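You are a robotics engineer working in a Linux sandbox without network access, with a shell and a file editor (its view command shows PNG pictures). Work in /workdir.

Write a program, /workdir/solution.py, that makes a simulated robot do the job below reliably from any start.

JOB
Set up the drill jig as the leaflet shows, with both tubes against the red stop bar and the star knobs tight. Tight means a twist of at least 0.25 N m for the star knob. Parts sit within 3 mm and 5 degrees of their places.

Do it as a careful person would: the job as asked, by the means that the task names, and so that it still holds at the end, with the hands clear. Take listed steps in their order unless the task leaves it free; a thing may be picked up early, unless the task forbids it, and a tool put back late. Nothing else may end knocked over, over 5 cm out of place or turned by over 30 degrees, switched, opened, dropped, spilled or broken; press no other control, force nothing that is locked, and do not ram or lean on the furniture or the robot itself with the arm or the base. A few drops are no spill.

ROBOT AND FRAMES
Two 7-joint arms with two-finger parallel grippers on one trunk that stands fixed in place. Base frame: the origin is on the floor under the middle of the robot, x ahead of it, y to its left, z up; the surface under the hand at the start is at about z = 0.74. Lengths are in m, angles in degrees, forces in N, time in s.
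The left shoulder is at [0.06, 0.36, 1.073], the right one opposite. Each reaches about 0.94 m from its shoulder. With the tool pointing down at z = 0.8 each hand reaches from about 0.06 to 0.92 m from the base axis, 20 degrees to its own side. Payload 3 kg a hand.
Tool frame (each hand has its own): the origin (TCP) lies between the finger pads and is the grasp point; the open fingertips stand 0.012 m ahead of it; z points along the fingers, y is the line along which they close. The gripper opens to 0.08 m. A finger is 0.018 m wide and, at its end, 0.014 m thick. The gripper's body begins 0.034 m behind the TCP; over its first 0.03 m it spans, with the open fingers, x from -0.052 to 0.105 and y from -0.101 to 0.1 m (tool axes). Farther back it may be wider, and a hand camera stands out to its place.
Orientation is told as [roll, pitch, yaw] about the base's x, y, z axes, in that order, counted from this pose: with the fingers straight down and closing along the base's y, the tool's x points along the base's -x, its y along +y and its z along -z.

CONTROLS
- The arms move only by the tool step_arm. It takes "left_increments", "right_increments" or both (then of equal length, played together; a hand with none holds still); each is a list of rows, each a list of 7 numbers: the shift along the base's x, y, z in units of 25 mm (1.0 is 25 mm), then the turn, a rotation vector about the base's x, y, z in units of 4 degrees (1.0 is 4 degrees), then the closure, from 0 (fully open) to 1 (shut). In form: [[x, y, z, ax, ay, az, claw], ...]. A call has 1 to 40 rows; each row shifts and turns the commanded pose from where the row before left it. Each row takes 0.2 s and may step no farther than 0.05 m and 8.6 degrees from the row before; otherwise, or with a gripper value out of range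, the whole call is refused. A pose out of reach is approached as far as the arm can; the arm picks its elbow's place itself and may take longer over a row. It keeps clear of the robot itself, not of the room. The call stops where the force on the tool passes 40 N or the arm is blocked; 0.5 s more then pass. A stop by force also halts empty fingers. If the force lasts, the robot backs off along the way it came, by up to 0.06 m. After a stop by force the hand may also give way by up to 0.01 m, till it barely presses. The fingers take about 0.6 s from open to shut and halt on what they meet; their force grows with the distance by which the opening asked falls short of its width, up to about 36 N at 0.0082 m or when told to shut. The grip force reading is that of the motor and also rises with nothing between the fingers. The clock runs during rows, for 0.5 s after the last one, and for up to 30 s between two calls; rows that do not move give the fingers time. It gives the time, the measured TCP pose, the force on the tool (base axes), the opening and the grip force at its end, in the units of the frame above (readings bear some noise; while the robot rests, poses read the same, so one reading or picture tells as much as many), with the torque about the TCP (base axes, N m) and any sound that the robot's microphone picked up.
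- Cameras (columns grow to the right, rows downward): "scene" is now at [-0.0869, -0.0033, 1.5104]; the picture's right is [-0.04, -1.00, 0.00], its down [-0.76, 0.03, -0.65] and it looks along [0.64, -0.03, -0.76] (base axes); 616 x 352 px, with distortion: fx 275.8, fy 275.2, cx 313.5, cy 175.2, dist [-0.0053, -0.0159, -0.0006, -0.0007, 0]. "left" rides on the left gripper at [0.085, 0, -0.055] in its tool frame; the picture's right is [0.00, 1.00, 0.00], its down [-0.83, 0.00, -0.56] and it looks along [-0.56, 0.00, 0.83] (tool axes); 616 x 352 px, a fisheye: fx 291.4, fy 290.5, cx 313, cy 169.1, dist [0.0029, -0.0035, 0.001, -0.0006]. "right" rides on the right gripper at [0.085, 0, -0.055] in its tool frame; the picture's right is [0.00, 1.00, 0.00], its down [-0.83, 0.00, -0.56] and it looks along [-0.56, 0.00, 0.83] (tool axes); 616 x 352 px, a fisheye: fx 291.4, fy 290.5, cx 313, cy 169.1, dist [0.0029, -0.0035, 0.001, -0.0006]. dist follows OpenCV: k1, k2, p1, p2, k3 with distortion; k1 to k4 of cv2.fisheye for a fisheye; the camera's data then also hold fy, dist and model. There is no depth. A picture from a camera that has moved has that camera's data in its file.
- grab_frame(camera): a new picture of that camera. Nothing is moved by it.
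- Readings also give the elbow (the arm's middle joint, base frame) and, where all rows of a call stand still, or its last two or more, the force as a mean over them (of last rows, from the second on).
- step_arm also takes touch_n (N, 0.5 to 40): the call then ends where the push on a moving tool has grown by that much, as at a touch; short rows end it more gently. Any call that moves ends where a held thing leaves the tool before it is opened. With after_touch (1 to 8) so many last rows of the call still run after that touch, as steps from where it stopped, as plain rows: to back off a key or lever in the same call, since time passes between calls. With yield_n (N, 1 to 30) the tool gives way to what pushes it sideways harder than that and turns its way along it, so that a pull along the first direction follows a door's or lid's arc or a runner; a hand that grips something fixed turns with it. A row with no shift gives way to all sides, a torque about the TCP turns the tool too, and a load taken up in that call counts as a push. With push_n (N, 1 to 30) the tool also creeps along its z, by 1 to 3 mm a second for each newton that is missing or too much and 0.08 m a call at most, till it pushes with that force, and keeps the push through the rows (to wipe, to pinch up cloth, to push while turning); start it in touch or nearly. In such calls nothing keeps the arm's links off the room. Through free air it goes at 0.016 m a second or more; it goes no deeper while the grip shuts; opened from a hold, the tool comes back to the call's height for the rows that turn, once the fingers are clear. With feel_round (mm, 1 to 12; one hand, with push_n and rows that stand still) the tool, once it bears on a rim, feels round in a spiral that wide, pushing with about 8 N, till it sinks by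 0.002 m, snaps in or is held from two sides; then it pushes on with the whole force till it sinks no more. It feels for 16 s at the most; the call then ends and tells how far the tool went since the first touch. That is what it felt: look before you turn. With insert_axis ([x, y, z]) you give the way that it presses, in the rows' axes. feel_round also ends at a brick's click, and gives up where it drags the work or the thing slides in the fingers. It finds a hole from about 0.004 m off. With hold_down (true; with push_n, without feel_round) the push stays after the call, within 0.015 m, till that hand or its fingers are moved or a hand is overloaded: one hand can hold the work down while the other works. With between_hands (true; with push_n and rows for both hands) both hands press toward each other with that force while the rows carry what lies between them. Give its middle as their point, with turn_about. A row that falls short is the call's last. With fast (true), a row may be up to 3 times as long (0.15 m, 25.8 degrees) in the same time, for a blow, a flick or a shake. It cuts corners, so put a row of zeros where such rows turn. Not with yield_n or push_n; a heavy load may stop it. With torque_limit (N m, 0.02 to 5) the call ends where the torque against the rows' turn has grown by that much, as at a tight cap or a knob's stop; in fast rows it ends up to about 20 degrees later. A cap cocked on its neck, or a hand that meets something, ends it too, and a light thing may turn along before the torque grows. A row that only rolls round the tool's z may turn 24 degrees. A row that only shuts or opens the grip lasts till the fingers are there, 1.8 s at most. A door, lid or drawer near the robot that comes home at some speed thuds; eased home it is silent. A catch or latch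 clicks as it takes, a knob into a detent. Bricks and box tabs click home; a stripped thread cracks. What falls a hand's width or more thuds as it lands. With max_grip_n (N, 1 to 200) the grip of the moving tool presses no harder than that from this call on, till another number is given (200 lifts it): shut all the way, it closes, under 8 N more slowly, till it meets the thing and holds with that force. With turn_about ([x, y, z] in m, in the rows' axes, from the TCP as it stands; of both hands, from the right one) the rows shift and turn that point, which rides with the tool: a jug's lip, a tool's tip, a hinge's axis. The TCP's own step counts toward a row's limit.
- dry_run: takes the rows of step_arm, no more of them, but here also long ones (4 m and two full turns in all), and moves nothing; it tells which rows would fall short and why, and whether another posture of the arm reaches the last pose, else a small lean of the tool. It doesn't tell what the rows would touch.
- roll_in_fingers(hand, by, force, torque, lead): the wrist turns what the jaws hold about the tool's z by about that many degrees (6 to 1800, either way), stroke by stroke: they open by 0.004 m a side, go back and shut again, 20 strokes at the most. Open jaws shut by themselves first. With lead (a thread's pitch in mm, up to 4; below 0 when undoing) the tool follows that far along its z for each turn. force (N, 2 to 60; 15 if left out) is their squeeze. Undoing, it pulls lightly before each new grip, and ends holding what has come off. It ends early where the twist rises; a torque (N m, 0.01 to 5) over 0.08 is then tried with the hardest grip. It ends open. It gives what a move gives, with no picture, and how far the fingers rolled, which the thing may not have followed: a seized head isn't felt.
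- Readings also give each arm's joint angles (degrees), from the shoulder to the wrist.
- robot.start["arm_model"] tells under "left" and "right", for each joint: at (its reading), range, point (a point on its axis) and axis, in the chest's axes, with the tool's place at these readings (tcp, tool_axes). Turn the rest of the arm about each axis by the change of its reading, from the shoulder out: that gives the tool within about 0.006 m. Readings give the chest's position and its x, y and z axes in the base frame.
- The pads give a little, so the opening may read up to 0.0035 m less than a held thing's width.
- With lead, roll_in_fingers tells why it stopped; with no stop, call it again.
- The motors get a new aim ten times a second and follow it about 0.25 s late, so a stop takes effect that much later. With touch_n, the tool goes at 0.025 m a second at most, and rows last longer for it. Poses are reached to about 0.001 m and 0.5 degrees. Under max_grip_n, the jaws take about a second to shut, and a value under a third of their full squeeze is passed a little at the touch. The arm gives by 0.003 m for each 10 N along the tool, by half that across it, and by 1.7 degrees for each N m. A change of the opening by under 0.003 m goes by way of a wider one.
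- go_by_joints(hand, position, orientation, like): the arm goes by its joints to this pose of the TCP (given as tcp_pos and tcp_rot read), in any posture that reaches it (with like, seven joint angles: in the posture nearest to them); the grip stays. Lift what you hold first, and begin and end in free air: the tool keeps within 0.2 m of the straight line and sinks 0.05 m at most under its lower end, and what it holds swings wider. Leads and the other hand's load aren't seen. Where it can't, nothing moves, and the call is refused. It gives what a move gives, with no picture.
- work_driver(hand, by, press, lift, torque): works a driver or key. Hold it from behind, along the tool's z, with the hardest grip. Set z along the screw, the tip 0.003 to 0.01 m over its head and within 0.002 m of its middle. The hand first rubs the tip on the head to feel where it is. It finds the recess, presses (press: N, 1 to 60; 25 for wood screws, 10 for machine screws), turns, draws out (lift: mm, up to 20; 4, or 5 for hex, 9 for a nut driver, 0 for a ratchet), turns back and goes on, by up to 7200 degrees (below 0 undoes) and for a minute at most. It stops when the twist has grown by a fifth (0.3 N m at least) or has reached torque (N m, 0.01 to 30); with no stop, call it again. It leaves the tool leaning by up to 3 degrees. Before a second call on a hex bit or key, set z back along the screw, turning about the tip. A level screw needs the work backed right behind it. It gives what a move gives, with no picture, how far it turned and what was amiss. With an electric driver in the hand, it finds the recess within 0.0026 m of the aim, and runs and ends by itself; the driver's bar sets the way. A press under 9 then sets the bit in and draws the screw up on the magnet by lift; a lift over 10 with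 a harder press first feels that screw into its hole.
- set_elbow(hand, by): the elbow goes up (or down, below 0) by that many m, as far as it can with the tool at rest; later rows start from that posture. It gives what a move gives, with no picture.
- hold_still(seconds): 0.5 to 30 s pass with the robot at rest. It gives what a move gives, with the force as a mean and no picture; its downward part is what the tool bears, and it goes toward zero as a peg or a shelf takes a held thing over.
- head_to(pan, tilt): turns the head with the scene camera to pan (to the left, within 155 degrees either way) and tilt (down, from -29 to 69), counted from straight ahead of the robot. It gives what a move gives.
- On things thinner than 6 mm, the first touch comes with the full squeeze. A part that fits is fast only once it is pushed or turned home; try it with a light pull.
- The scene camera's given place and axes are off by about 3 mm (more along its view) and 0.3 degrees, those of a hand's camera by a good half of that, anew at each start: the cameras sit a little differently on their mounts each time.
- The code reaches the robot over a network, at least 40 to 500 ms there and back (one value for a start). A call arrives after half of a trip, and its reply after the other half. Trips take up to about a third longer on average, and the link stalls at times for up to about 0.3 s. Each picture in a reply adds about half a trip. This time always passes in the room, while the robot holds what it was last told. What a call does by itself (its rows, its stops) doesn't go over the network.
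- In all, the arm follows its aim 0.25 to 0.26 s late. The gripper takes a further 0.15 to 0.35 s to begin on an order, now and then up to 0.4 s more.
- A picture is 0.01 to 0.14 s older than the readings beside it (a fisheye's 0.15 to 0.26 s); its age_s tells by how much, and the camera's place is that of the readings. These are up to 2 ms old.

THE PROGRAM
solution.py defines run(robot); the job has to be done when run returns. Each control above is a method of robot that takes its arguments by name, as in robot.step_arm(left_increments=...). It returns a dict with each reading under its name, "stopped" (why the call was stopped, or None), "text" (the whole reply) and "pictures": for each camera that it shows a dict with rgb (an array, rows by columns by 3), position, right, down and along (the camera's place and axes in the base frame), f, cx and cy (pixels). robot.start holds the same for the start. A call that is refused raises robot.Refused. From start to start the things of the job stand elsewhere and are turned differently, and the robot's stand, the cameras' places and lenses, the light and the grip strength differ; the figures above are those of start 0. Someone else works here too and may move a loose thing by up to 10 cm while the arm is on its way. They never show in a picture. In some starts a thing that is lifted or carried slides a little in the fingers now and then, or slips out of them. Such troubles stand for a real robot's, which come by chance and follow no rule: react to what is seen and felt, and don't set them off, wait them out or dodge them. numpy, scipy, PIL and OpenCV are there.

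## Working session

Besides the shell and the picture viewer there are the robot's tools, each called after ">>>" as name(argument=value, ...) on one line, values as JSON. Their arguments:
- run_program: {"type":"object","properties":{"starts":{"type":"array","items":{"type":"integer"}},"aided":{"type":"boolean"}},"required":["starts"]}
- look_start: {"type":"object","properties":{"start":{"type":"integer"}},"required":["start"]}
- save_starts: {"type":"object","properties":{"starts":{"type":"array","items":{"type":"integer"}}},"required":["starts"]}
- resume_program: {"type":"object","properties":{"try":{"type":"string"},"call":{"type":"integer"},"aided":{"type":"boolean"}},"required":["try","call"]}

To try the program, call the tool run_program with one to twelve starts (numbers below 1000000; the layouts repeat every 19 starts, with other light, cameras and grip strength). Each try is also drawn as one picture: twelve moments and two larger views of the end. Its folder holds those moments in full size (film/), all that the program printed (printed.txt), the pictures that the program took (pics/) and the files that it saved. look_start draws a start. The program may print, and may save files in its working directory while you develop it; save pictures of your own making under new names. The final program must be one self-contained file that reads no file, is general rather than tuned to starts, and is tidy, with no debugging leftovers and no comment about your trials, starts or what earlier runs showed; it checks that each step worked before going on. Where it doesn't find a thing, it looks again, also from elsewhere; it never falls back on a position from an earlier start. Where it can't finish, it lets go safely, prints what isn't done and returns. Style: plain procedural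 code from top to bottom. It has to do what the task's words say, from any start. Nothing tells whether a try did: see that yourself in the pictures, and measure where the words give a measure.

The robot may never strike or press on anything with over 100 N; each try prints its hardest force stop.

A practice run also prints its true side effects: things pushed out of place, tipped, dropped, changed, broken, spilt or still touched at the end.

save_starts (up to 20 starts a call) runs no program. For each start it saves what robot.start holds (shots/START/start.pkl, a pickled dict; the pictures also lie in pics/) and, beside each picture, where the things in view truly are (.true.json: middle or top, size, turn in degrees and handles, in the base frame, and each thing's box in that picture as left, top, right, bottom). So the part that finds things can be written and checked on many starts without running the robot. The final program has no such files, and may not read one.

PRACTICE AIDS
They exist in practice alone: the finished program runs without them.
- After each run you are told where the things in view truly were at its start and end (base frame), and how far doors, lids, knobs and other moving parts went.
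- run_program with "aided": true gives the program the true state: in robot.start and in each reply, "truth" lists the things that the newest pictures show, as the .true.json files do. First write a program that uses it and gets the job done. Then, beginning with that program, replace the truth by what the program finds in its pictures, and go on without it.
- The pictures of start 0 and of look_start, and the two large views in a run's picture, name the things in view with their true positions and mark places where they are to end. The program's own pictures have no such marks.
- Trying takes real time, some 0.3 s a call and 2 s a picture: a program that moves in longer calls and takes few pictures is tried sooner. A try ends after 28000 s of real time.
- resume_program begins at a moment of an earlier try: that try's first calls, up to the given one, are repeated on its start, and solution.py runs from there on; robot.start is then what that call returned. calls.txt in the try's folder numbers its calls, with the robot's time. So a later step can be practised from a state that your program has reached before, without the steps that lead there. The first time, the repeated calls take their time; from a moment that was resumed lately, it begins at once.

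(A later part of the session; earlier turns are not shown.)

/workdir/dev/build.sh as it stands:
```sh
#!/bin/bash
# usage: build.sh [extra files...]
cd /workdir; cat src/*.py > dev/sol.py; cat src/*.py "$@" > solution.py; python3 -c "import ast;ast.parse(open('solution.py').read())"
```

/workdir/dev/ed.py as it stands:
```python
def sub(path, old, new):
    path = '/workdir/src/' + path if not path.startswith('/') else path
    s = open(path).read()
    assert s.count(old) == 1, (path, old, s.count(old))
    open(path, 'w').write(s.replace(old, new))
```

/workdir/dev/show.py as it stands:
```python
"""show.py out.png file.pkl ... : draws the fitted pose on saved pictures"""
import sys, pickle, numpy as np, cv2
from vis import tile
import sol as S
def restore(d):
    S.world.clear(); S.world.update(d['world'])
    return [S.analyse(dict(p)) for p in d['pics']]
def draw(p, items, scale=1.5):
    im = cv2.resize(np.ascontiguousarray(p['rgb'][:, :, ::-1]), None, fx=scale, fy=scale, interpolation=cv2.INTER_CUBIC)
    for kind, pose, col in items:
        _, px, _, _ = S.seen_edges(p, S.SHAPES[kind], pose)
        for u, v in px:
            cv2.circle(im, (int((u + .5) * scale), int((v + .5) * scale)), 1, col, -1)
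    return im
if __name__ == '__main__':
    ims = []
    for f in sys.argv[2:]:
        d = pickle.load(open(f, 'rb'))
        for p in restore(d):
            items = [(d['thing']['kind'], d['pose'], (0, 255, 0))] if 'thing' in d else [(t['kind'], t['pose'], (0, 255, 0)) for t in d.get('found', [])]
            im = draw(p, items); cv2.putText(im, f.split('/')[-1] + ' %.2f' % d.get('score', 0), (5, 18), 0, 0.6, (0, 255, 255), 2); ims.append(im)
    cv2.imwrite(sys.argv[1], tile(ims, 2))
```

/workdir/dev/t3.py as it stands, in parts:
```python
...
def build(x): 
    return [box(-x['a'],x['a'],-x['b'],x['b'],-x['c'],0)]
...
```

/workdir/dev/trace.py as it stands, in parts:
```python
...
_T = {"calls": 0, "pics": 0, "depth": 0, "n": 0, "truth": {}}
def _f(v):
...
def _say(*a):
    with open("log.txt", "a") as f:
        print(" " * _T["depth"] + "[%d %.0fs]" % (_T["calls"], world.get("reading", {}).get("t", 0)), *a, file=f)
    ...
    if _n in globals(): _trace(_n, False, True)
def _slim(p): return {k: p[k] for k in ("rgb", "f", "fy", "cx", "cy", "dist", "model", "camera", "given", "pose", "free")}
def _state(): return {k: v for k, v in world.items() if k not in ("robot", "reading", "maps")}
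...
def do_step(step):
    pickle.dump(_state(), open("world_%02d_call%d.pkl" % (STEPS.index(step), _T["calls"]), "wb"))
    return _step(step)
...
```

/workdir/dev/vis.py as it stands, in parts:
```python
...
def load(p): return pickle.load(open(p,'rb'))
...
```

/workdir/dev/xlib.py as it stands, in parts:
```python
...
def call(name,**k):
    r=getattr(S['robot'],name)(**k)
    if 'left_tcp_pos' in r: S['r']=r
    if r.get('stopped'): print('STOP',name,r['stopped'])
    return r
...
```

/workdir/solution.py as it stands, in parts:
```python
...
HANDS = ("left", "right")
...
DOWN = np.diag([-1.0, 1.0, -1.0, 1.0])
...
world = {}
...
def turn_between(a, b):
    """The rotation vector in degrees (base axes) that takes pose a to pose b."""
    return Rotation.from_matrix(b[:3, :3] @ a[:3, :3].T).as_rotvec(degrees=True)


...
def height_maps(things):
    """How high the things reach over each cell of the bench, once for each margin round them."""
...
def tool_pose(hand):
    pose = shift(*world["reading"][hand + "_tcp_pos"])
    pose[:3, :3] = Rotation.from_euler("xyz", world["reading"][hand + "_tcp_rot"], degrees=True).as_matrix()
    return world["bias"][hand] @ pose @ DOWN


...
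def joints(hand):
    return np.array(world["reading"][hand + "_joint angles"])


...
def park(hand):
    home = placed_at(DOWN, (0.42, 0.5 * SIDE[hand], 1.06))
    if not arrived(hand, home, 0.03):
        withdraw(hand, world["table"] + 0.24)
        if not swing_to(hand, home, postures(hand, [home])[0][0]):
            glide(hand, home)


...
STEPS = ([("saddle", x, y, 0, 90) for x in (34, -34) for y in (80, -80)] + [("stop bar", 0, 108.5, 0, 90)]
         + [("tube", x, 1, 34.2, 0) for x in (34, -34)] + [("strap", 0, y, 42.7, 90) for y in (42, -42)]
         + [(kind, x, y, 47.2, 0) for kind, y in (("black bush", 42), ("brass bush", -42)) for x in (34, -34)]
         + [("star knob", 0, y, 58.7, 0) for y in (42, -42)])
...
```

```bash
cd /workdir; cat > dev/odd.sh <<'EOF'
#!/bin/bash
# odd.sh run-folder... : the unusual lines of the logs
for d in "$@"; do echo "== $d"; grep -n "passed its limit\|blocked\|left the tool\|REFUSED\|-> False\|pick_up  -> None\|plan  -> None\|SOUND\|find_again (\|take_stock $\|missing {'\|Traceback\|hunt\|END" $d/log.txt | cut -c1-${W:-170} | head -${N:-40}; done
EOF
chmod +x dev/odd.sh; dev/odd.sh runs/018_start{21,23,27,31,44}; N=60 dev/odd.sh runs/018_start41
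```

```text
== runs/018_start21
8:[49 86s] take_stock 
160:  [319 568s] pick_up  -> None 
161: [319 568s] move_part  -> False 
162: [319 568s] find_again (strap:looseP[848.0, 301.5, 740.0][0, 0, 96], P[769.1, -41.2, 798.7][0, 0, 90])
297:[582 1396s] END
== runs/018_start23
8:[49 94s] take_stock 
76:   [173 322s] step_arm {'push_n': 15, 'feel_round': 4} LP[-36.0, 80.6, 17.4][0, 0, 180] F[0.8, -1.2, 0.1] op23.8 g28 STOP stopped in row 8 (left hand): the force on th
293:[545 1491s] END
== runs/018_start27
8:[49 94s] take_stock 
313:[620 1477s] END
== runs/018_start31
8:[49 88s] take_stock 
268: [515 947s] move_part  -> False 
269: [515 947s] find_again (brass bush:looseP[537.0, -42.6, 803.3][0, 0, 90], P[537.0, -42.6, 803.3][0, 0, 0])
316:[610 1490s] END
== runs/018_start44
8:[49 114s] take_stock 
65:    [152 344s] step_arm {} LP[-128.7, 161.6, 43.9][0, 0, -79] F[0.4, 0.4, -0.9] op0.0 g23 STOP stopped in row 13 (left hand): the held thing left the tool 
66:   [152 344s] carry  -> False 
67:  [152 344s] put_in_place  -> False 
68: [154 347s] move_part  -> False 
69: [154 347s] find_again (saddle:looseP[540.6, 312.6, 783.4][0, 0, -169], P[635.2, 231.1, 756.1][0, 0, 90])
89: [197 432s] plan  -> None 
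90: [197 432s] take_stock 
105: [240 509s] plan  -> None 
106: [240 509s] take_stock 
121: [282 594s] plan  -> None 
122:[282 594s] do_step  -> False cpu35
123:[284 614s] END
== runs/018_start41
8:[49 89s] take_stock 
37:    [107 196s] step_arm {} LP[-7.9, 398.1, 48.0][0, 0, -61] F[-1.0, -0.1, 0.6] op0.0 g27 STOP stopped in row 9 (left hand): the held thing left the tool 
38:   [107 196s] carry  -> False 
39:  [107 196s] put_in_place  -> False 
40: [109 199s] move_part  -> False 
41: [109 199s] find_again (saddle:looseP[463.9, 448.5, 785.1][0, 0, -151], P[505.6, 130.1, 756.0][0, 0, 90])
115:   [258 441s] step_arm {'touch_n': 6} LP[1.2, 108.6, 55.9][0, 0, -180] F[0.3, -0.9, -1.0] op15.8 g34 STOP stopped in row 3 (left hand): the force on the tool passed i
269:  [562 983s] pick_up  -> None 
270: [562 983s] move_part  -> False 
271: [562 983s] find_again (star knob:looseP[305.5, -252.6, 740.1][0, 0, 9], P[471.6, 92.2, 814.7][0, 0, 0])
278:  [586 1028s] pick_up  -> None 
279: [586 1028s] move_part  -> False 
280: [586 1028s] find_again (star knob:looseP[284.9, -359.7, 740.1][0, 0, 50], P[471.6, 92.2, 814.7][0, 0, 0])
309:  [656 1339s] pick_up  -> None 
310: [656 1339s] move_part  -> False 
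311: [656 1339s] find_again (star knob:looseP[284.2, -359.6, 740.1][0, 0, 50], P[471.5, 8.2, 814.9][0, 0, 0])
317:  [676 1377s] pick_up  -> None 
318: [676 1377s] move_part  -> False 
319: [676 1377s] find_again (star knob:looseP[284.6, -359.6, 740.1][0, 0, 51], P[471.5, 8.2, 814.9][0, 0, 0])
325:  [693 1409s] pick_up  -> None 
326: [693 1409s] move_part  -> False 
327: [693 1409s] find_again (star knob:looseP[285.7, -360.1, 740.1][0, 0, 50], P[471.5, 8.2, 814.9][0, 0, 0])
330: [705 1427s] take_stock 
337:  [753 1498s] pick_up  -> None 
338: [753 1498s] move_part  -> False 
339: [753 1498s] find_again (star knob:looseP[286.2, -361.0, 740.1][0, 0, 50], P[471.5, 8.2, 814.9][0, 0, 0])
341:  [765 1515s] take_stock 
366:    [849 1650s] step_arm {} RP[131.1, -112.9, 63.4][0, 0, -31] F[-0.3, 1.0, 0.2] op0.0 g26 STOP stopped in row 12 (right hand): the held thing left the tool 
367:   [849 1650s] carry  -> False 
368:  [849 1650s] put_in_place  -> False 
369: [851 1652s] move_part  -> False 
370: [851 1652s] find_again (star knob:looseP[602.7, -63.0, 785.3][0, 0, -121], P[471.5, 8.2, 814.9][0, 0, 0])
373: [864 1671s] plan  -> None 
374: [864 1671s] take_stock 
378: [907 1734s] plan  -> None 
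379:[907 1734s] do_step  -> False cpu39
380:[909 1741s] END
```

```bash
cd /workdir && sed -n 58,88p runs/018_start44/log.txt | cut -c1-220; echo; sed -n '30,48p;266,284p;340,380p' runs/018_start41/log.txt | cut -c1-220; ls runs/018_start44/find* runs/018_start41/find*; cd dev; OMP_NUM_THREADS=1 python3 show.py ../my/s1.png $(ls ../runs/018_start44/find_*.pkl | head -1) $(ls ../runs/018_start41/find_*.pkl | tail -1)
```

```text
[137 312s] do_step ((saddle, -34, 80, 0, 90))
 [137 312s] plan  -> (0.000682, saddle:looseP[479.3, 487.6, 740.1][0, 0, 76], {left c0.0 w24/44 P[479.3, 487.6, 757.6][0, 0, -14]}, {left c0.0 w24/31 P[635.2, 231.1, 773.6][0, 0, 180]}, True) 
 [137 312s] move_part 
   [141 320s] refit saddle 1 moved [-0.1  0.2  0. ] [ 0.  -0.  -1.1] score 0.85 P[479.2, 487.8, 740.1][0, 0, 75]
   [147 336s] step_arm {'touch_n': 5} LP[-191.2, 335.4, 1.2][0, 0, -15] F[-0.1, 0.0, 0.2] op44.0 g0  
  [149 339s] pick_up  -> P[-0.3, 0.0, 16.6][-180, 0, -90] 
   [150 339s] TRUE in hand saddle [-1.  -0.6  0.3] tilt 0 yaw -105.0 op24.0
    [152 344s] step_arm {} LP[-128.7, 161.6, 43.9][0, 0, -79] F[0.4, 0.4, -0.9] op0.0 g23 STOP stopped in row 13 (left hand): the held thing left the tool 
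   [152 344s] carry  -> False 
  [152 344s] put_in_place  -> False 
 [154 347s] move_part  -> False 
 [154 347s] find_again (saddle:looseP[540.6, 312.6, 783.4][0, 0, -169], P[635.2, 231.1, 756.1][0, 0, 90])
  [167 370s] find_parts (saddle:looseP[498.8, 365.4, 752.1][141, 90, 0])
 [167 370s] find_again  -> None 
 [167 370s] plan  -> (0.000682, saddle:looseP[560.5, 460.5, 740.1][0, 0, 145], {left c0.0 w24/44 P[560.5, 460.5, 757.6][0, 0, 55]}, {left c0.0 w24/31 P[635.2, 231.1, 773.6][0, 0, 180]}, True) 
 [167 370s] move_part 
   [171 379s] refit saddle 1 moved [0.  0.4 0. ] [-0.   0.  -0.8] score 0.90 P[560.5, 460.9, 740.1][0, 0, 144]
   [179 398s] step_arm {'touch_n': 5} LP[-107.8, 311.2, 3.0][0, 0, 54] F[-0.1, 0.8, 0.1] op43.9 g0  
  [181 402s] pick_up  -> P[0.6, 0.0, 17.5][-180, 0, -90] 
   [182 402s] TRUE in hand saddle [-0.4  0.   0.4] tilt 0 yaw 145.0 op23.6
    [183 402s] dry_run: {'stopped': None, 'text': 'left hand would fall short: row 22, 23, 24, 25 (row 22: joint 7 at its end (1 is at the shoul
    [184 402s] dry_run: {'stopped': None, 'text': 'left hand would fall short: row 21, 22, 23, 24, 25 (row 21: joint 7 at its end (1 is at the s
   [187 417s] carry  -> True 
   [188 417s] TRUE in hand saddle [-0.3  0.3  0.1] tilt 0 yaw -90.0 op23.6
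   [192 423s] step_arm {'touch_n': 6} LP[-35.0, 79.7, 28.4][0, 0, 180] F[2.8, -2.2, 1.2] op23.6 g30 STOP stopped in row 4 (left hand): touch 
   [193 426s] step_arm {'push_n': 15} LP[-34.1, 79.5, 17.9][0, 0, 180] F[-1.6, -1.8, 14.9] op23.6 g30  
  [193 426s] put_in_place  -> True 
  [197 432s] refit saddle 1 moved [-0.6  0.2  0. ] [ 0.  -0.   0.2] score 0.55 P[634.6, 231.3, 756.1][0, 0, 90]
 [197 432s] move_part  -> True 
[197 432s] do_step  -> True cpu4
[197 432s] do_step ((saddle, -34, -80, 0, 90))

 [92 144s] move_part 
   [95 177s] refit saddle 1 moved [0.3 0.7 0. ] [ 0.   0.  -0.2] score 0.88 P[451.3, 465.7, 740.1][0, 0, 62]
   [100 190s] step_arm {'touch_n': 5} LP[-20.3, 416.6, 0.6][0, 0, -28] F[0.0, 0.5, 0.3] op43.6 g0  
  [102 193s] pick_up  -> P[0.2, 0.0, 18.3][-180, 0, -90] 
   [103 193s] TRUE in hand saddle [ 1.9  0.6 -0. ] tilt 0 yaw 62.0 op23.7
    [104 193s] dry_run: {'stopped': None, 'text': 'left hand would fall short: row 22, 23, 24, 25, 26 (row 22: joint 7 at its end (1 is at the s
    [105 193s] dry_run: {'stopped': None, 'text': 'left hand would fall short: row 22, 23, 24, 25, 26 (row 22: joint 7 at its end (1 is at the s
    [107 196s] step_arm {} LP[-7.9, 398.1, 48.0][0, 0, -61] F[-1.0, -0.1, 0.6] op0.0 g27 STOP stopped in row 9 (left hand): the held thing left the tool 
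   [107 196s] carry  -> False 
  [107 196s] put_in_place  -> False 
 [109 199s] move_part  -> False 
 [109 199s] find_again (saddle:looseP[463.9, 448.5, 785.1][0, 0, -151], P[505.6, 130.1, 756.0][0, 0, 90])
  [122 217s] find_parts (saddle:looseP[471.6, 454.1, 740.1][0, 0, 61])
 [122 217s] find_again  -> None 
 [122 217s] plan  -> (0.185, saddle:looseP[438.7, 258.6, 740.1][0, 0, 46], {left c0.2 w24/44 P[438.7, 258.6, 757.6][0, 0, -44]}, {left c0.0 w24/31 P[505.6, 130.1, 773.5][0, 0, 180]}, True) 
 [122 217s] move_part 
   [126 223s] refit saddle 1 moved [0.3 0.3 0. ] [-0.  -0.  -0.3] score 0.89 P[439.0, 258.9, 740.1][0, 0, 45]
   [132 237s] step_arm {'touch_n': 5} LP[-32.8, 209.3, 1.9][0, 0, -45] F[0.0, 0.0, -0.3] op43.7 g0  
  [135 241s] pick_up  -> P[0.2, 0.0, 17.1][-180, 0, -90] 
 [555 962s] plan  -> (3.55, star knob:looseP[305.8, -254.2, 740.1][0, 0, 9], {right c3.5 w35/55 P[305.8, -254.2, 775.6][0, 0, -126]}, {right c0.0 w35/42 P[471.6, 92.3, 850.2][0, 0, -45]}, True) 
 [555 962s] move_part 
   [559 974s] refit star knob 1 moved [-0.3  1.6  0. ] [ 0.  -0.  -0.1] score 0.70 P[305.5, -252.6, 740.1][0, 0, 9]
  [562 983s] pick_up  -> None 
 [562 983s] move_part  -> False 
 [562 983s] find_again (star knob:looseP[305.5, -252.6, 740.1][0, 0, 9], P[471.6, 92.2, 814.7][0, 0, 0])
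  [575 1002s] find_parts (star knob:looseP[305.7, -253.4, 740.1][0, 0, 9])
 [575 1002s] find_again  -> None 
 [579 1008s] refit strap 1 moved [ 0.2 -0.5 -0. ] [-0.   0.  -0.1] score 0.97 P[471.8, 91.7, 798.7][0, 0, 90]
 [579 1008s] plan  -> (3.79, star knob:looseP[286.0, -361.0, 740.1][0, 0, 50], {right c3.8 w35/55 P[286.0, -361.0, 775.6][0, 0, -145]}, {right c0.0 w35/42 P[471.6, 92.3, 850.2][0, 0, -45]}, True) 
 [579 1008s] move_part 
   [583 1019s] refit star knob 1 moved [-1.1  1.3  0. ] [-0.   0.   0.5] score 0.86 P[284.9, -359.7, 740.1][0, 0, 50]
  [586 1028s] pick_up  -> None 
 [586 1028s] move_part  -> False 
 [586 1028s] find_again (star knob:looseP[284.9, -359.7, 740.1][0, 0, 50], P[471.6, 92.2, 814.7][0, 0, 0])
  [599 1047s] find_parts (star knob:looseP[285.8, -360.1, 740.1][0, 0, 50])
 [599 1047s] find_again  -> None 
 [603 1055s] refit strap 1 moved [ 0.1 -0.4 -0. ] [-0.  0. -0.] score 0.98 P[471.6, 91.8, 798.7][0, 0, 90]
 [603 1055s] plan  -> (4.55, star knob:looseP[305.7, -253.4, 740.1][0, 0, 9], {right c4.5 w35/55 P[305.7, -253.4, 775.6][0, 0, 159]}, {right c0.0 w35/42 P[471.6, 92.3, 850.2][0, 0, -45]}, True) 
  [765 1515s] find_parts (star knob:looseP[285.8, -360.1, 740.1][0, 0, 50])
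  [765 1515s] take_stock 
  [808 1572s] take_stock  -> None cpu4
  [808 1572s]     star knob:looseP[285.8, -361.1, 740.1][0, 0, 50]
  [808 1572s] missing {}
 [808 1572s] find_again  -> None cpu5
 [808 1572s] plan  -> (13.6, star knob:looseP[285.8, -361.1, 740.1][0, 0, 50], {right c6.0 w35/55 P[288.1, -360.9, 775.0][0, -30, -175]}, {right c1.7 w35/42 P[661.9, -201.5, 775.0][0, -30, 45]}, False) cpu3
 [808 1572s] move_part 
   [813 1587s] refit star knob 1 moved [2.1 0.6 0. ] [ 0.   0.  51.6] score 0.42 P[288.0, -360.5, 740.1][0, 0, 102]
   [822 1603s] step_arm {'touch_n': 5} RP[-181.5, -409.7, 17.0][0, -30, -123] F[0.1, -0.7, 1.3] op55.0 g0  
  [824 1607s] pick_up  -> P[15.4, -0.0, 32.2][150, 0, -90] 
   [825 1607s] TRUE in hand star knob [-1.5 -1.7  0.4] tilt 3 yaw -11.0 op35.7
    [826 1607s] dry_run: {'stopped': None, 'text': 'right hand would fall short: row 7, 8, 9, 10, 11, 12, 13, 14, 15, 16, 17, 18, 19, 20, 21, 22,
    [827 1607s] dry_run: {'stopped': None, 'text': 'right hand would fall short: row 7, 8, 9, 10, 11, 12, 13, 14, 15, 16, 17, 18, 19, 20, 21, 22,
   [829 1614s] carry  -> True 
   [830 1614s] TRUE in hand star knob [ 1.6  0.7 -0.8] tilt 3 yaw 157.0 op35.7
   [831 1617s] step_arm {'touch_n': 4} RP[190.5, -252.5, 19.0][0, -30, 45] F[0.3, 0.2, 0.2] op35.7 g33 STOP stopped in row 9 (right hand): touch 
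  [831 1617s] set_down  -> {right c1.7 w35/42 P[661.9, -201.5, 775.0][0, -30, 45]} 
  [835 1621s] refit star knob 1 moved [-1.  -4.2  0. ] [ 0.  -0.  21.3] score 0.64 P[662.5, -204.1, 740.1][0, 0, -24]
 [835 1621s] move_part  -> True 
 [835 1621s] plan  -> (0.00242, star knob:looseP[662.5, -204.1, 740.1][0, 0, -24], {right c0.0 w35/55 P[662.5, -204.1, 775.6][0, 0, -24]}, {right c0.0 w35/42 P[471.5, 8.3, 850.4][0, 0, -45]}, True) 
 [835 1621s] move_part 
   [839 1630s] refit star knob 1 moved [1.7 2.  0. ] [-0.   0.   0.5] score 0.79 P[664.2, -202.0, 740.1][0, 0, -23]
   [845 1643s] step_arm {'touch_n': 5} RP[192.8, -252.1, 18.0][0, 0, -23] F[-0.4, -0.7, -0.4] op54.7 g0  
  [846 1646s] pick_up  -> P[-0.1, 0.0, 34.4][-180, 0, -90] 
   [847 1646s] TRUE in hand star knob [ 0.6 -1.2  0.3] tilt 0 yaw 157.0 op35.7
    [849 1650s] step_arm {} RP[131.1, -112.9, 63.4][0, 0, -31] F[-0.3, 1.0, 0.2] op0.0 g26 STOP stopped in row 12 (right hand): the held thing left the tool 
   [849 1650s] carry  -> False 
  [849 1650s] put_in_place  -> False 
 [851 1652s] move_part  -> False 
 [851 1652s] find_again (star knob:looseP[602.7, -63.0, 785.3][0, 0, -121], P[471.5, 8.2, 814.9][0, 0, 0])
  [864 1671s] find_parts (star knob:looseP[574.4, -152.5, 777.1][-180, 0, 172])
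 [864 1671s] find_again  -> None 
 [864 1671s] plan  -> None 
 [864 1671s] take_stock 
 [907 1734s] take_stock  -> None cpu3
 [907 1734s]     star knob:looseP[574.0, -152.2, 777.1][-180, 0, -132]
 [907 1734s] missing {}
 [907 1734s] plan  -> None 
[907 1734s] do_step  -> False cpu39
[909 1741s] END
runs/018_start41/find_122.pkl
runs/018_start41/find_575.pkl
runs/018_start41/find_599.pkl
runs/018_start41/find_669.pkl
runs/018_start41/find_689.pkl
runs/018_start41/find_705.pkl
runs/018_start41/find_765.pkl
runs/018_start41/find_864.pkl
runs/018_start44/find_167.pkl
```

View /workdir/my/s1.png

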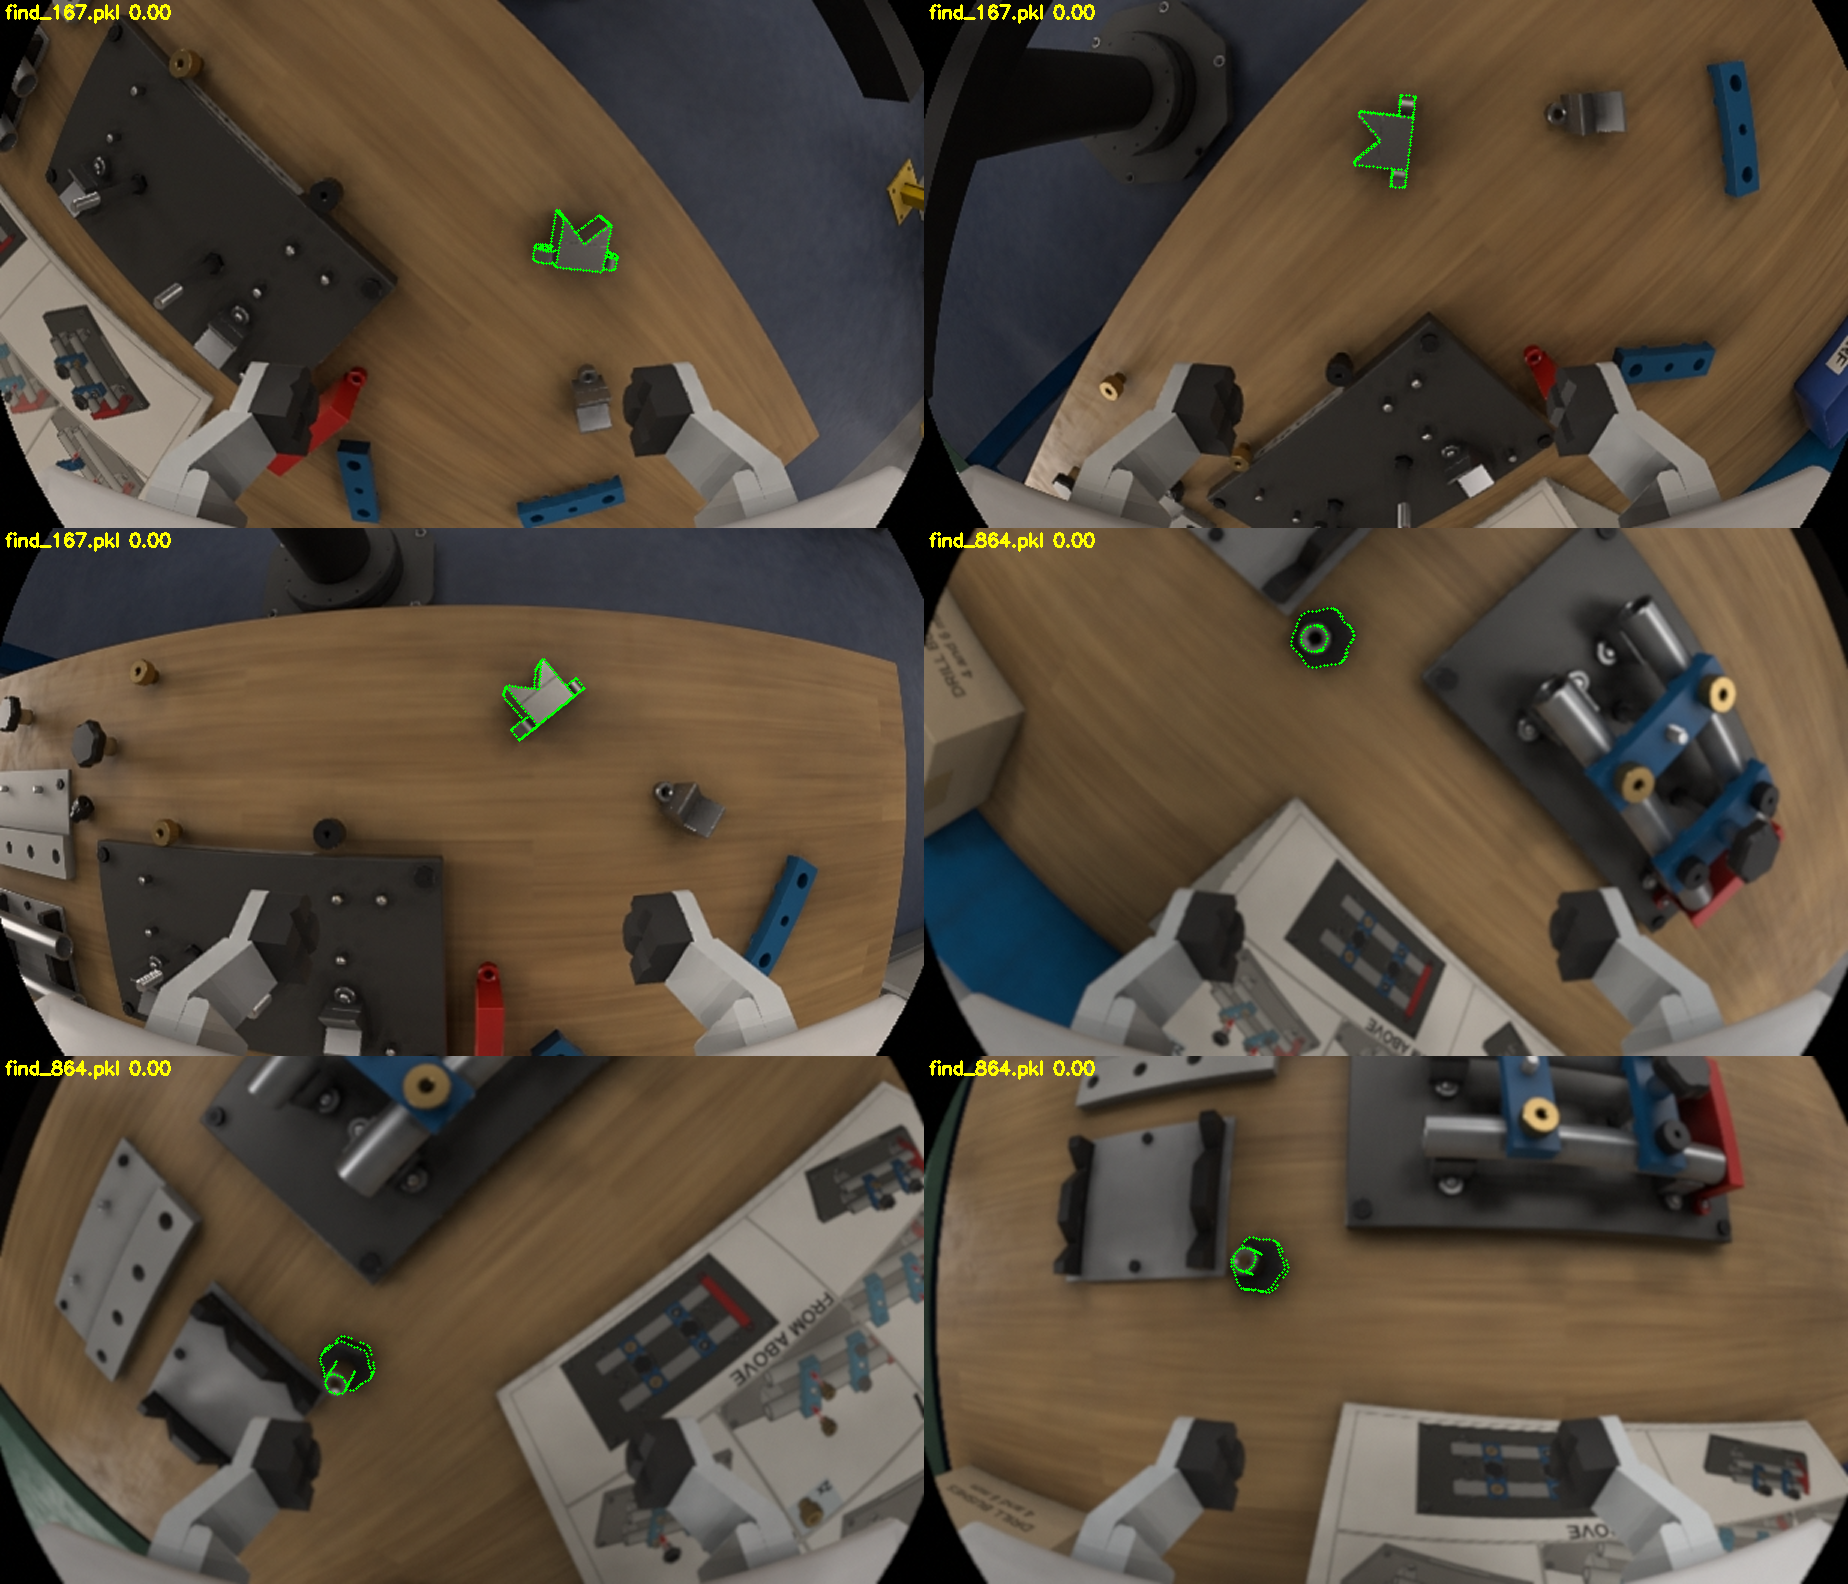

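```bash
cd /workdir && grep -oh "passed its limit at [0-9]* N" runs/*/log.txt runs/*/printed.txt runs/*/calls.txt 2>/dev/null | sort | uniq -c; sed -n '556,566p;583,588p' runs/018_start41/calls.txt | cut -c1-330; cat dev/t17.py | head -40
```

```text
      6 passed its limit at 40 N
556 965.8 s step_arm
557 972.1 s go_by_joints
558 974.2 s step_arm
559 974.3 s grab_frame
560 975.9 s step_arm
561 976.1 s dry_run
562 982.6 s step_arm
563 984.0 s step_arm
564 985.5 s step_arm
565 989.9 s go_by_joints
566 991.6 s step_arm
583 1019.2 s grab_frame
584 1020.8 s step_arm
585 1021.0 s dry_run
586 1028.0 s step_arm
587 1029.2 s step_arm
588 1031.1 s step_arm
from data import *
import time,sys
def seat(x,y,z,yaw): return world["plate"]@shift(x*MM,y*MM,z*MM)@turn("z",yaw)
def load_layout(i):
    f=sorted(glob.glob(f'/workdir/runs/01[012]_start{i}/survey.pkl'))[-1]
    world.clear(); world.update(pickle.load(open(f,'rb'))['world'])
    world['things']=pickle.load(open(f'/tmp/things{i}.pkl','rb')); world['failures']=[]
def simulate(tag,before=None):
    line=f'{tag}:'; stuck=[]; t0=time.time(); world['maps']=height_maps(world['things'])
    for th in parts('loose'):
        n=max(i for i,s in enumerate(STEPS) if s[0]==th['kind'])
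        built=parts('fixed')+[dict(kind=s[0],pose=seat(*s[1:])) for s in STEPS[:n]]
        m=height_maps(built)
        if not holds(alike(th['kind'],th['pose']),grasps(th['kind'],False),m,height_maps(built+[th])) and not ways_to_grip(th,built):
            world['maps']=height_maps(world['things']); r=cheapest(ways_aside(th)); line+=f" EARLY {th['kind'][:3]} {bool(r)}"
            if r: th['pose']=r[3]['part']
    for kind,*s in STEPS:
        if before: before(kind)
        for _ in range(6):
            t=time.time(); r=plan(kind,seat(*s))
            if r is None:
                line+=f' {kind}:NONE'; stuck.append((kind,height_maps(world['things'])[0],[th['pose'][:3,3] for th in parts('loose',kind)]))
                if parts('loose',kind): parts('loose',kind)[0].update(pose=seat(*s),state='fitted')
                break
            cost,thing,pick,put,final=r
            tp,tq=angle(pick['tool'][:3,2],(0,0,-1)),angle(put['tool'][:3,2],(0,0,-1))
            if cost>3 or not final:
                line+=f" {thing['kind'][:3]}{pick['hand'][0].upper()}{cost:.0f}/t{tp:.0f},{tq:.0f}/w{pick['width']*1000:.0f},{pick['opening']*1000:.0f}"+('' if final else '>')+(f'[{time.time()-t:.0f}s]' if time.time()-t>5 else '')
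            thing['pose']=put['part']
            if final: thing['state']='fitted'; break
        else: line+=' LOOP'
    print(line,f'({time.time()-t0:.0f}s)',flush=True)
    return stuck
def stuck_image(tag,m0,marks):
    im=cv2.applyColorMap(np.clip((m0-world['table'])*3000,0,255).astype(np.uint8),cv2.COLORMAP_TURBO)
    for p in marks:
        r,c=cells_of(p); cv2.circle(im,(int(c),int(r)),22,(255,255,255),1)
    im=np.ascontiguousarray(im[80:380,90:710][::-1,::-1]); cv2.putText(im,str(tag),(5,20),0,0.6,(255,255,255)); return im
if __name__=='__main__':
    for i in map(int,sys.argv[1:]):
```

```bash
cd /workdir && ls dev; ls runs/018_start41/world_*; cat dev/data.py | head -30; grep -l resume dev/* 2>/dev/null
```

```text
build.sh
cal3.pkl
data.py
ed.py
exp_survey.py
fit.py
odd.sh
run14.sh
show.py
slips.py
sol.py
t1.py
t10.py
t11.py
t12.py
t13.py
t14.py
t15.py
t16.py
t17.py
t18.py
t19.py
t2.py
t20.py
t21.py
t3.py
t4.py
t5.py
t6.py
t7.py
t8.py
t9.py
trace.py
vis.py
xlib.py
runs/018_start41/world_00_call92.pkl
runs/018_start41/world_01_call154.pkl
runs/018_start41/world_02_call178.pkl
runs/018_start41/world_03_call201.pkl
runs/018_start41/world_04_call236.pkl
runs/018_start41/world_05_call263.pkl
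runs/018_start41/world_06_call303.pkl
runs/018_start41/world_07_call346.pkl
runs/018_start41/world_08_call374.pkl
runs/018_start41/world_09_call401.pkl
runs/018_start41/world_10_call435.pkl
runs/018_start41/world_11_call468.pkl
runs/018_start41/world_12_call512.pkl
runs/018_start41/world_13_call551.pkl
runs/018_start41/world_14_call648.pkl
import sys,glob,pickle,numpy as np,cv2
sys.path.insert(0,'/workdir/dev')
import sol
from sol import *
import vis
def survey_data(i):
    f=sorted(glob.glob(f'/workdir/runs/01[012]_start{i}/survey.pkl'))[-1]
    d=pickle.load(open(f,'rb'))
    world.clear(); world.update(d['world'])
    return [analyse(p) for p in d['pics']]
def raw(p):
    return dict(p,position=p['pose'][:3,3],right=p['pose'][:3,0],down=p['pose'][:3,1],along=p['pose'][:3,2])
def draw(p,things,scale=2,crop=None,col=(0,255,0)):
    im=cv2.resize(np.ascontiguousarray(p['rgb'][:,:,::-1]),None,fx=scale,fy=scale,interpolation=cv2.INTER_CUBIC)
    for form,pose in things:
        _,px,_,_=seen_edges(p,form,pose)
        for u,v in px: 
            if 0<=u<616 and 0<=v<352: im[int((v+.5)*scale)%im.shape[0],int((u+.5)*scale)%im.shape[1]]=col
    if crop is not None:
        c,r=crop; u,v=(project(p,np.array(c))+.5)*scale; r*=scale
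        im=cv2.copyMakeBorder(im,r,r,r,r,0); u=int(np.clip(u,0,616*scale)); v=int(np.clip(v,0,352*scale)); im=im[v:v+2*r,u:u+2*r]
    return im
NAMES={'tube saddle':'saddle','stop bar':'stop bar','undrilled tube':'tube','clamp strap':'strap','drill bush':'black bush','star knob':'star knob'}
def true_things(i):
    out=[]
    for t in vis.truths(i):
        if t['name'] not in NAMES: continue
        k=NAMES[t['name']]; yaw=t['yaw']
        if k=='tube': yaw+=90
        pose=shift(*t['centre'])@turn('z',yaw)@shift(*-SHAPES[k]['middle'])
```

```bash
cd /workdir && python3 - <<'EOF'
import sys; sys.path.insert(0,'dev')
from ed import sub
sub('/workdir/dev/trace.py', '''def _slim(p):''', '''_glide = glide
def glide(hand, *poses, **k):
    ok = _glide(hand, *poses, **k)
    if not ok and not world["reading"].get("stopped"):
        here = tool_pose(hand)
        _say("GLIDE MISS", hand, np.round((poses[-1][:3, 3] - here[:3, 3]) * 1000, 1), np.round(turn_between(here, poses[-1]), 1), _f(here @ DOWN), joints(hand), world["reading"]["text"][:200].split("\\nt:")[0].replace("\\n", " | "))
    return ok
def _slim(p):''')
EOF
cat > dev/resume.py <<'EOF'
"""resume.py world_NN_callC.pkl [steps] [extra.py ...]: builds a solution.py that goes on from that state"""
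import sys, base64, re, subprocess, zlib
f = sys.argv[1]; n = int(re.search(r'world_(\d+)_', f)[1]); call = int(re.search(r'call(\d+)', f)[1]); count = int(sys.argv[2]) if len(sys.argv) > 2 else 99
blob = base64.b64encode(zlib.compress(open(f, 'rb').read())).decode()
open('/tmp/resume_block.py', 'w').write(f'''

import base64, zlib
def get_ready(robot):
    world.update(pickle.loads(zlib.decompress(base64.b64decode("{blob}"))), robot=robot, reading=robot.start)
    world["maps"] = height_maps(world["things"]); _T["calls"] = {call}
    return True
def fetch_out_early(): pass
_ALL = list(STEPS)
def run(robot):
    get_ready(robot)
    try:
        for step in _ALL[{n}:{n + count}]:
            if not do_step(step): print("Not done", step); break
    except Exception: _say(traceback.format_exc()); raise
    for hand in HANDS: park(hand)
    _say("END")
''')
subprocess.run(['/workdir/dev/build.sh', 'dev/trace.py', *sys.argv[3:], '/tmp/resume_block.py'])
print('resume at call', call)
EOF
python3 dev/resume.py runs/018_start41/world_13_call551.pkl 1
```

```text
resume at call 551
```

>>> resume_program(try="018_start41", call=551)

```text
start 41: the program ran to its end; ended at 1344 s after 92 calls; force stops 1, the hardest at 40 N; side effects: none; picture: runs/019_start41/film.png
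truly, at the start (base frame, m): tube saddle middle [0.34, 0.2, 0.755], turned -180.0 degrees; tube saddle middle [0.449, 0.465, 0.755], turned 62.0 degrees; tube saddle middle [0.276, 0.353, 0.755], turned 37.0 degrees; tube saddle middle [0.438, 0.259, 0.755], turned 46.0 degrees; stop bar middle [0.617, 0.186, 0.762], turned -161.0 degrees; undrilled tube middle [0.49, -0.25, 0.77], turned -90.0 degrees; undrilled tube middle [0.55, -0.25, 0.77], turned -90.0 degrees; clamp strap middle [0.357, 0.377, 0.748], turned 168.0 degrees; drill bush middle [0.616, 0.038, 0.751], turned -170.0 degrees; drill bush middle [0.316, -0.021, 0.751], turned -114.0 degrees; clamp strap middle [0.57, 0.391, 0.748], turned 177.0 degrees; drill bush middle [0.365, 0.069, 0.751], turned 112.0 degrees; drill bush middle [0.294, 0.048, 0.751], turned -5.0 degrees; star knob middle [0.304, -0.253, 0.758], turned 9.0 degrees; star knob middle [0.284, -0.36, 0.758], turned -10.0 degrees; supply carton middle [0.825, -0.41, 0.79], turned -94.0 degrees
truly, at the end (base frame, m): tube saddle middle [0.436, 0.13, 0.771], turned 90.0 degrees; tube saddle middle [0.5, -0.023, 0.779], turned 91.0 degrees; tube saddle middle [0.436, -0.03, 0.771], turned -90.0 degrees; tube saddle middle [0.504, 0.131, 0.771], turned -90.0 degrees; stop bar middle [0.47, 0.159, 0.778], turned 90.0 degrees; undrilled tube middle [0.436, 0.051, 0.79], turned -90.0 degrees; undrilled tube middle [0.505, 0.05, 0.794], turned -89.0 degrees; clamp strap middle [0.47, 0.009, 0.81], turned -90.0 degrees; drill bush middle [0.436, 0.092, 0.815], turned -37.0 degrees; drill bush middle [0.503, 0.091, 0.817], turned -144.0 degrees; clamp strap middle [0.47, 0.092, 0.808], turned 89.0 degrees; drill bush middle [0.503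, 0.009, 0.821], turned -114.0 degrees; drill bush middle [0.436, 0.009, 0.815], turned 112.0 degrees; star knob middle [0.47, 0.092, 0.834], turned -110.0 degrees; star knob middle [0.284, -0.36, 0.758], turned -10.0 degrees
```

```bash
cd /workdir && cut -c1-330 runs/019_start41/log.txt | head -30; python3 -c "
import pickle
w=pickle.load(open('runs/018_start41/world_13_call551.pkl','rb')); print(w['arms']['right']['range'], w['chest'], w['arms']['right']['point'][0])"
```

```text
[551 961s] do_step ((star knob, 0, 42, 58.7, 0))
 [555 966s] refit strap 1 moved [-0.5 -0.3  0. ] [ 0.   0.  -0.3] score 0.98 P[471.1, 91.9, 798.7][0, 0, 90]
 [555 966s] plan  -> (3.55, star knob:looseP[305.8, -254.2, 740.1][0, 0, 9], {right c3.5 w35/55 P[305.8, -254.2, 775.6][0, 0, -126]}, {right c0.0 w35/42 P[471.6, 92.3, 850.2][0, 0, -45]}, True) 
 [555 966s] move_part 
   [559 979s] refit star knob 1 moved [-0.4  1.6  0. ] [-0.  -0.   0.2] score 0.70 P[305.4, -252.6, 740.1][0, 0, 9]
   [562 987s] GLIDE MISS right [-4.6 -1.2 -1.6] [ 2.1 -2.3  6.1] P[309.9, -251.4, 827.2][-1, -3, -132] [  76.3  -15.   -67.6  173.8  -47.    21.2 -173.2] t: 987.1 | left_tcp_pos: [0.4202, 0.5, 1.0602] | left_tcp_rot: [0.0, 0.0, -0.1] | left_wrist_force: [0.1, 0.7, 0.6] | left_mean force: [0.02, -0.1, 0.06] | left_ft_torque: [0.0
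  [562 987s] pick_up  -> None 
 [562 987s] move_part  -> False 
 [562 987s] find_again (star knob:looseP[305.4, -252.6, 740.1][0, 0, 9], P[471.6, 92.2, 814.7][0, 0, 0])
  [575 1006s] find_parts (star knob:looseP[305.9, -253.5, 740.1][0, 0, 9])
 [575 1006s] find_again  -> None 
 [579 1012s] refit strap 1 moved [-0.2 -0.3  0. ] [ 0.  -0.  -0.3] score 0.96 P[471.4, 91.9, 798.7][0, 0, 90]
 [579 1012s] plan  -> (3.79, star knob:looseP[286.0, -361.0, 740.1][0, 0, 50], {right c3.8 w35/55 P[286.0, -361.0, 775.6][0, 0, -145]}, {right c0.0 w35/42 P[471.6, 92.3, 850.2][0, 0, -45]}, True) 
 [579 1012s] move_part 
   [583 1023s] refit star knob 1 moved [-1.7  1.4  0. ] [-0.  0. -0.] score 0.88 P[284.4, -359.5, 740.1][0, 0, 50]
   [586 1032s] GLIDE MISS right [10.2  1.3 -0.4] [-0.5  9.6 -0.2] P[274.1, -360.9, 826.0][5, 8, -145] [ -13.9   -1.7   -1.   167.2 -151.    -6.2  -78.6] t: 1031.7 | left_tcp_pos: [0.4199, 0.5, 1.06] | left_tcp_rot: [0.0, 0.0, -0.1] | left_wrist_force: [0.9, 0.3, -0.8] | left_mean force: [0.09, 0.07, -0.2] | left_ft_torque: [-0.0
  [586 1032s] pick_up  -> None 
 [586 1032s] move_part  -> False 
 [586 1032s] find_again (star knob:looseP[284.4, -359.5, 740.1][0, 0, 50], P[471.6, 92.2, 814.7][0, 0, 0])
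  [599 1051s] find_parts (star knob:looseP[286.0, -360.1, 740.1][0, 0, 50])
 [599 1051s] find_again  -> None 
 [603 1057s] refit strap 1 moved [-0.4 -0.6 -0. ] [-0.  -0.  -0.2] score 0.97 P[471.1, 91.6, 798.7][0, 0, 90]
 [603 1057s] plan  -> (4.55, star knob:looseP[305.9, -253.5, 740.1][0, 0, 9], {right c4.5 w35/55 P[305.9, -253.5, 775.6][0, 0, -96]}, {right c0.0 w35/42 P[471.6, 92.3, 850.2][0, 0, -45]}, True) 
 [603 1057s] move_part 
   [607 1065s] refit star knob 1 moved [-0.6  0.3  0. ] [ 0.  -0.   0.9] score 0.72 P[305.3, -253.2, 740.1][0, 0, 10]
   [616 1081s] step_arm {'touch_n': 5} RP[-166.3, -303.4, 19.5][0, 0, -95] F[1.1, 0.3, 0.4] op54.5 g0  
  [617 1084s] pick_up  -> P[-0.1, 0.0, 36.0][-180, 0, -90] 
   [619 1091s] carry  -> True 
   [623 1095s] step_arm {'touch_n': 4} RP[0.3, 42.5, 105.1][0, 0, -45] F[3.0, 1.2, -1.0] op34.9 g33 STOP stopped in row 4 (right hand): touch 
   [624 1159s] roll_in_fingers  RP[0.6, 42.4, 103.1][0, 1, -85] F[0.0, 0.7, 0.4] op54.3 g0  {'fingers rolled': 940.0, 'strokes': 6}
[[-164.0, 164.0], [-99.0, 99.0], [-164.0, 164.0], [6.0, 174.0], [-164.0, 164.0], [-33.0, 179.0], [-209.0, 119.0]] [-1.0000e-04 -0.0000e+00  1.0729e+00] [0.06, -0.36, 0.0]
```

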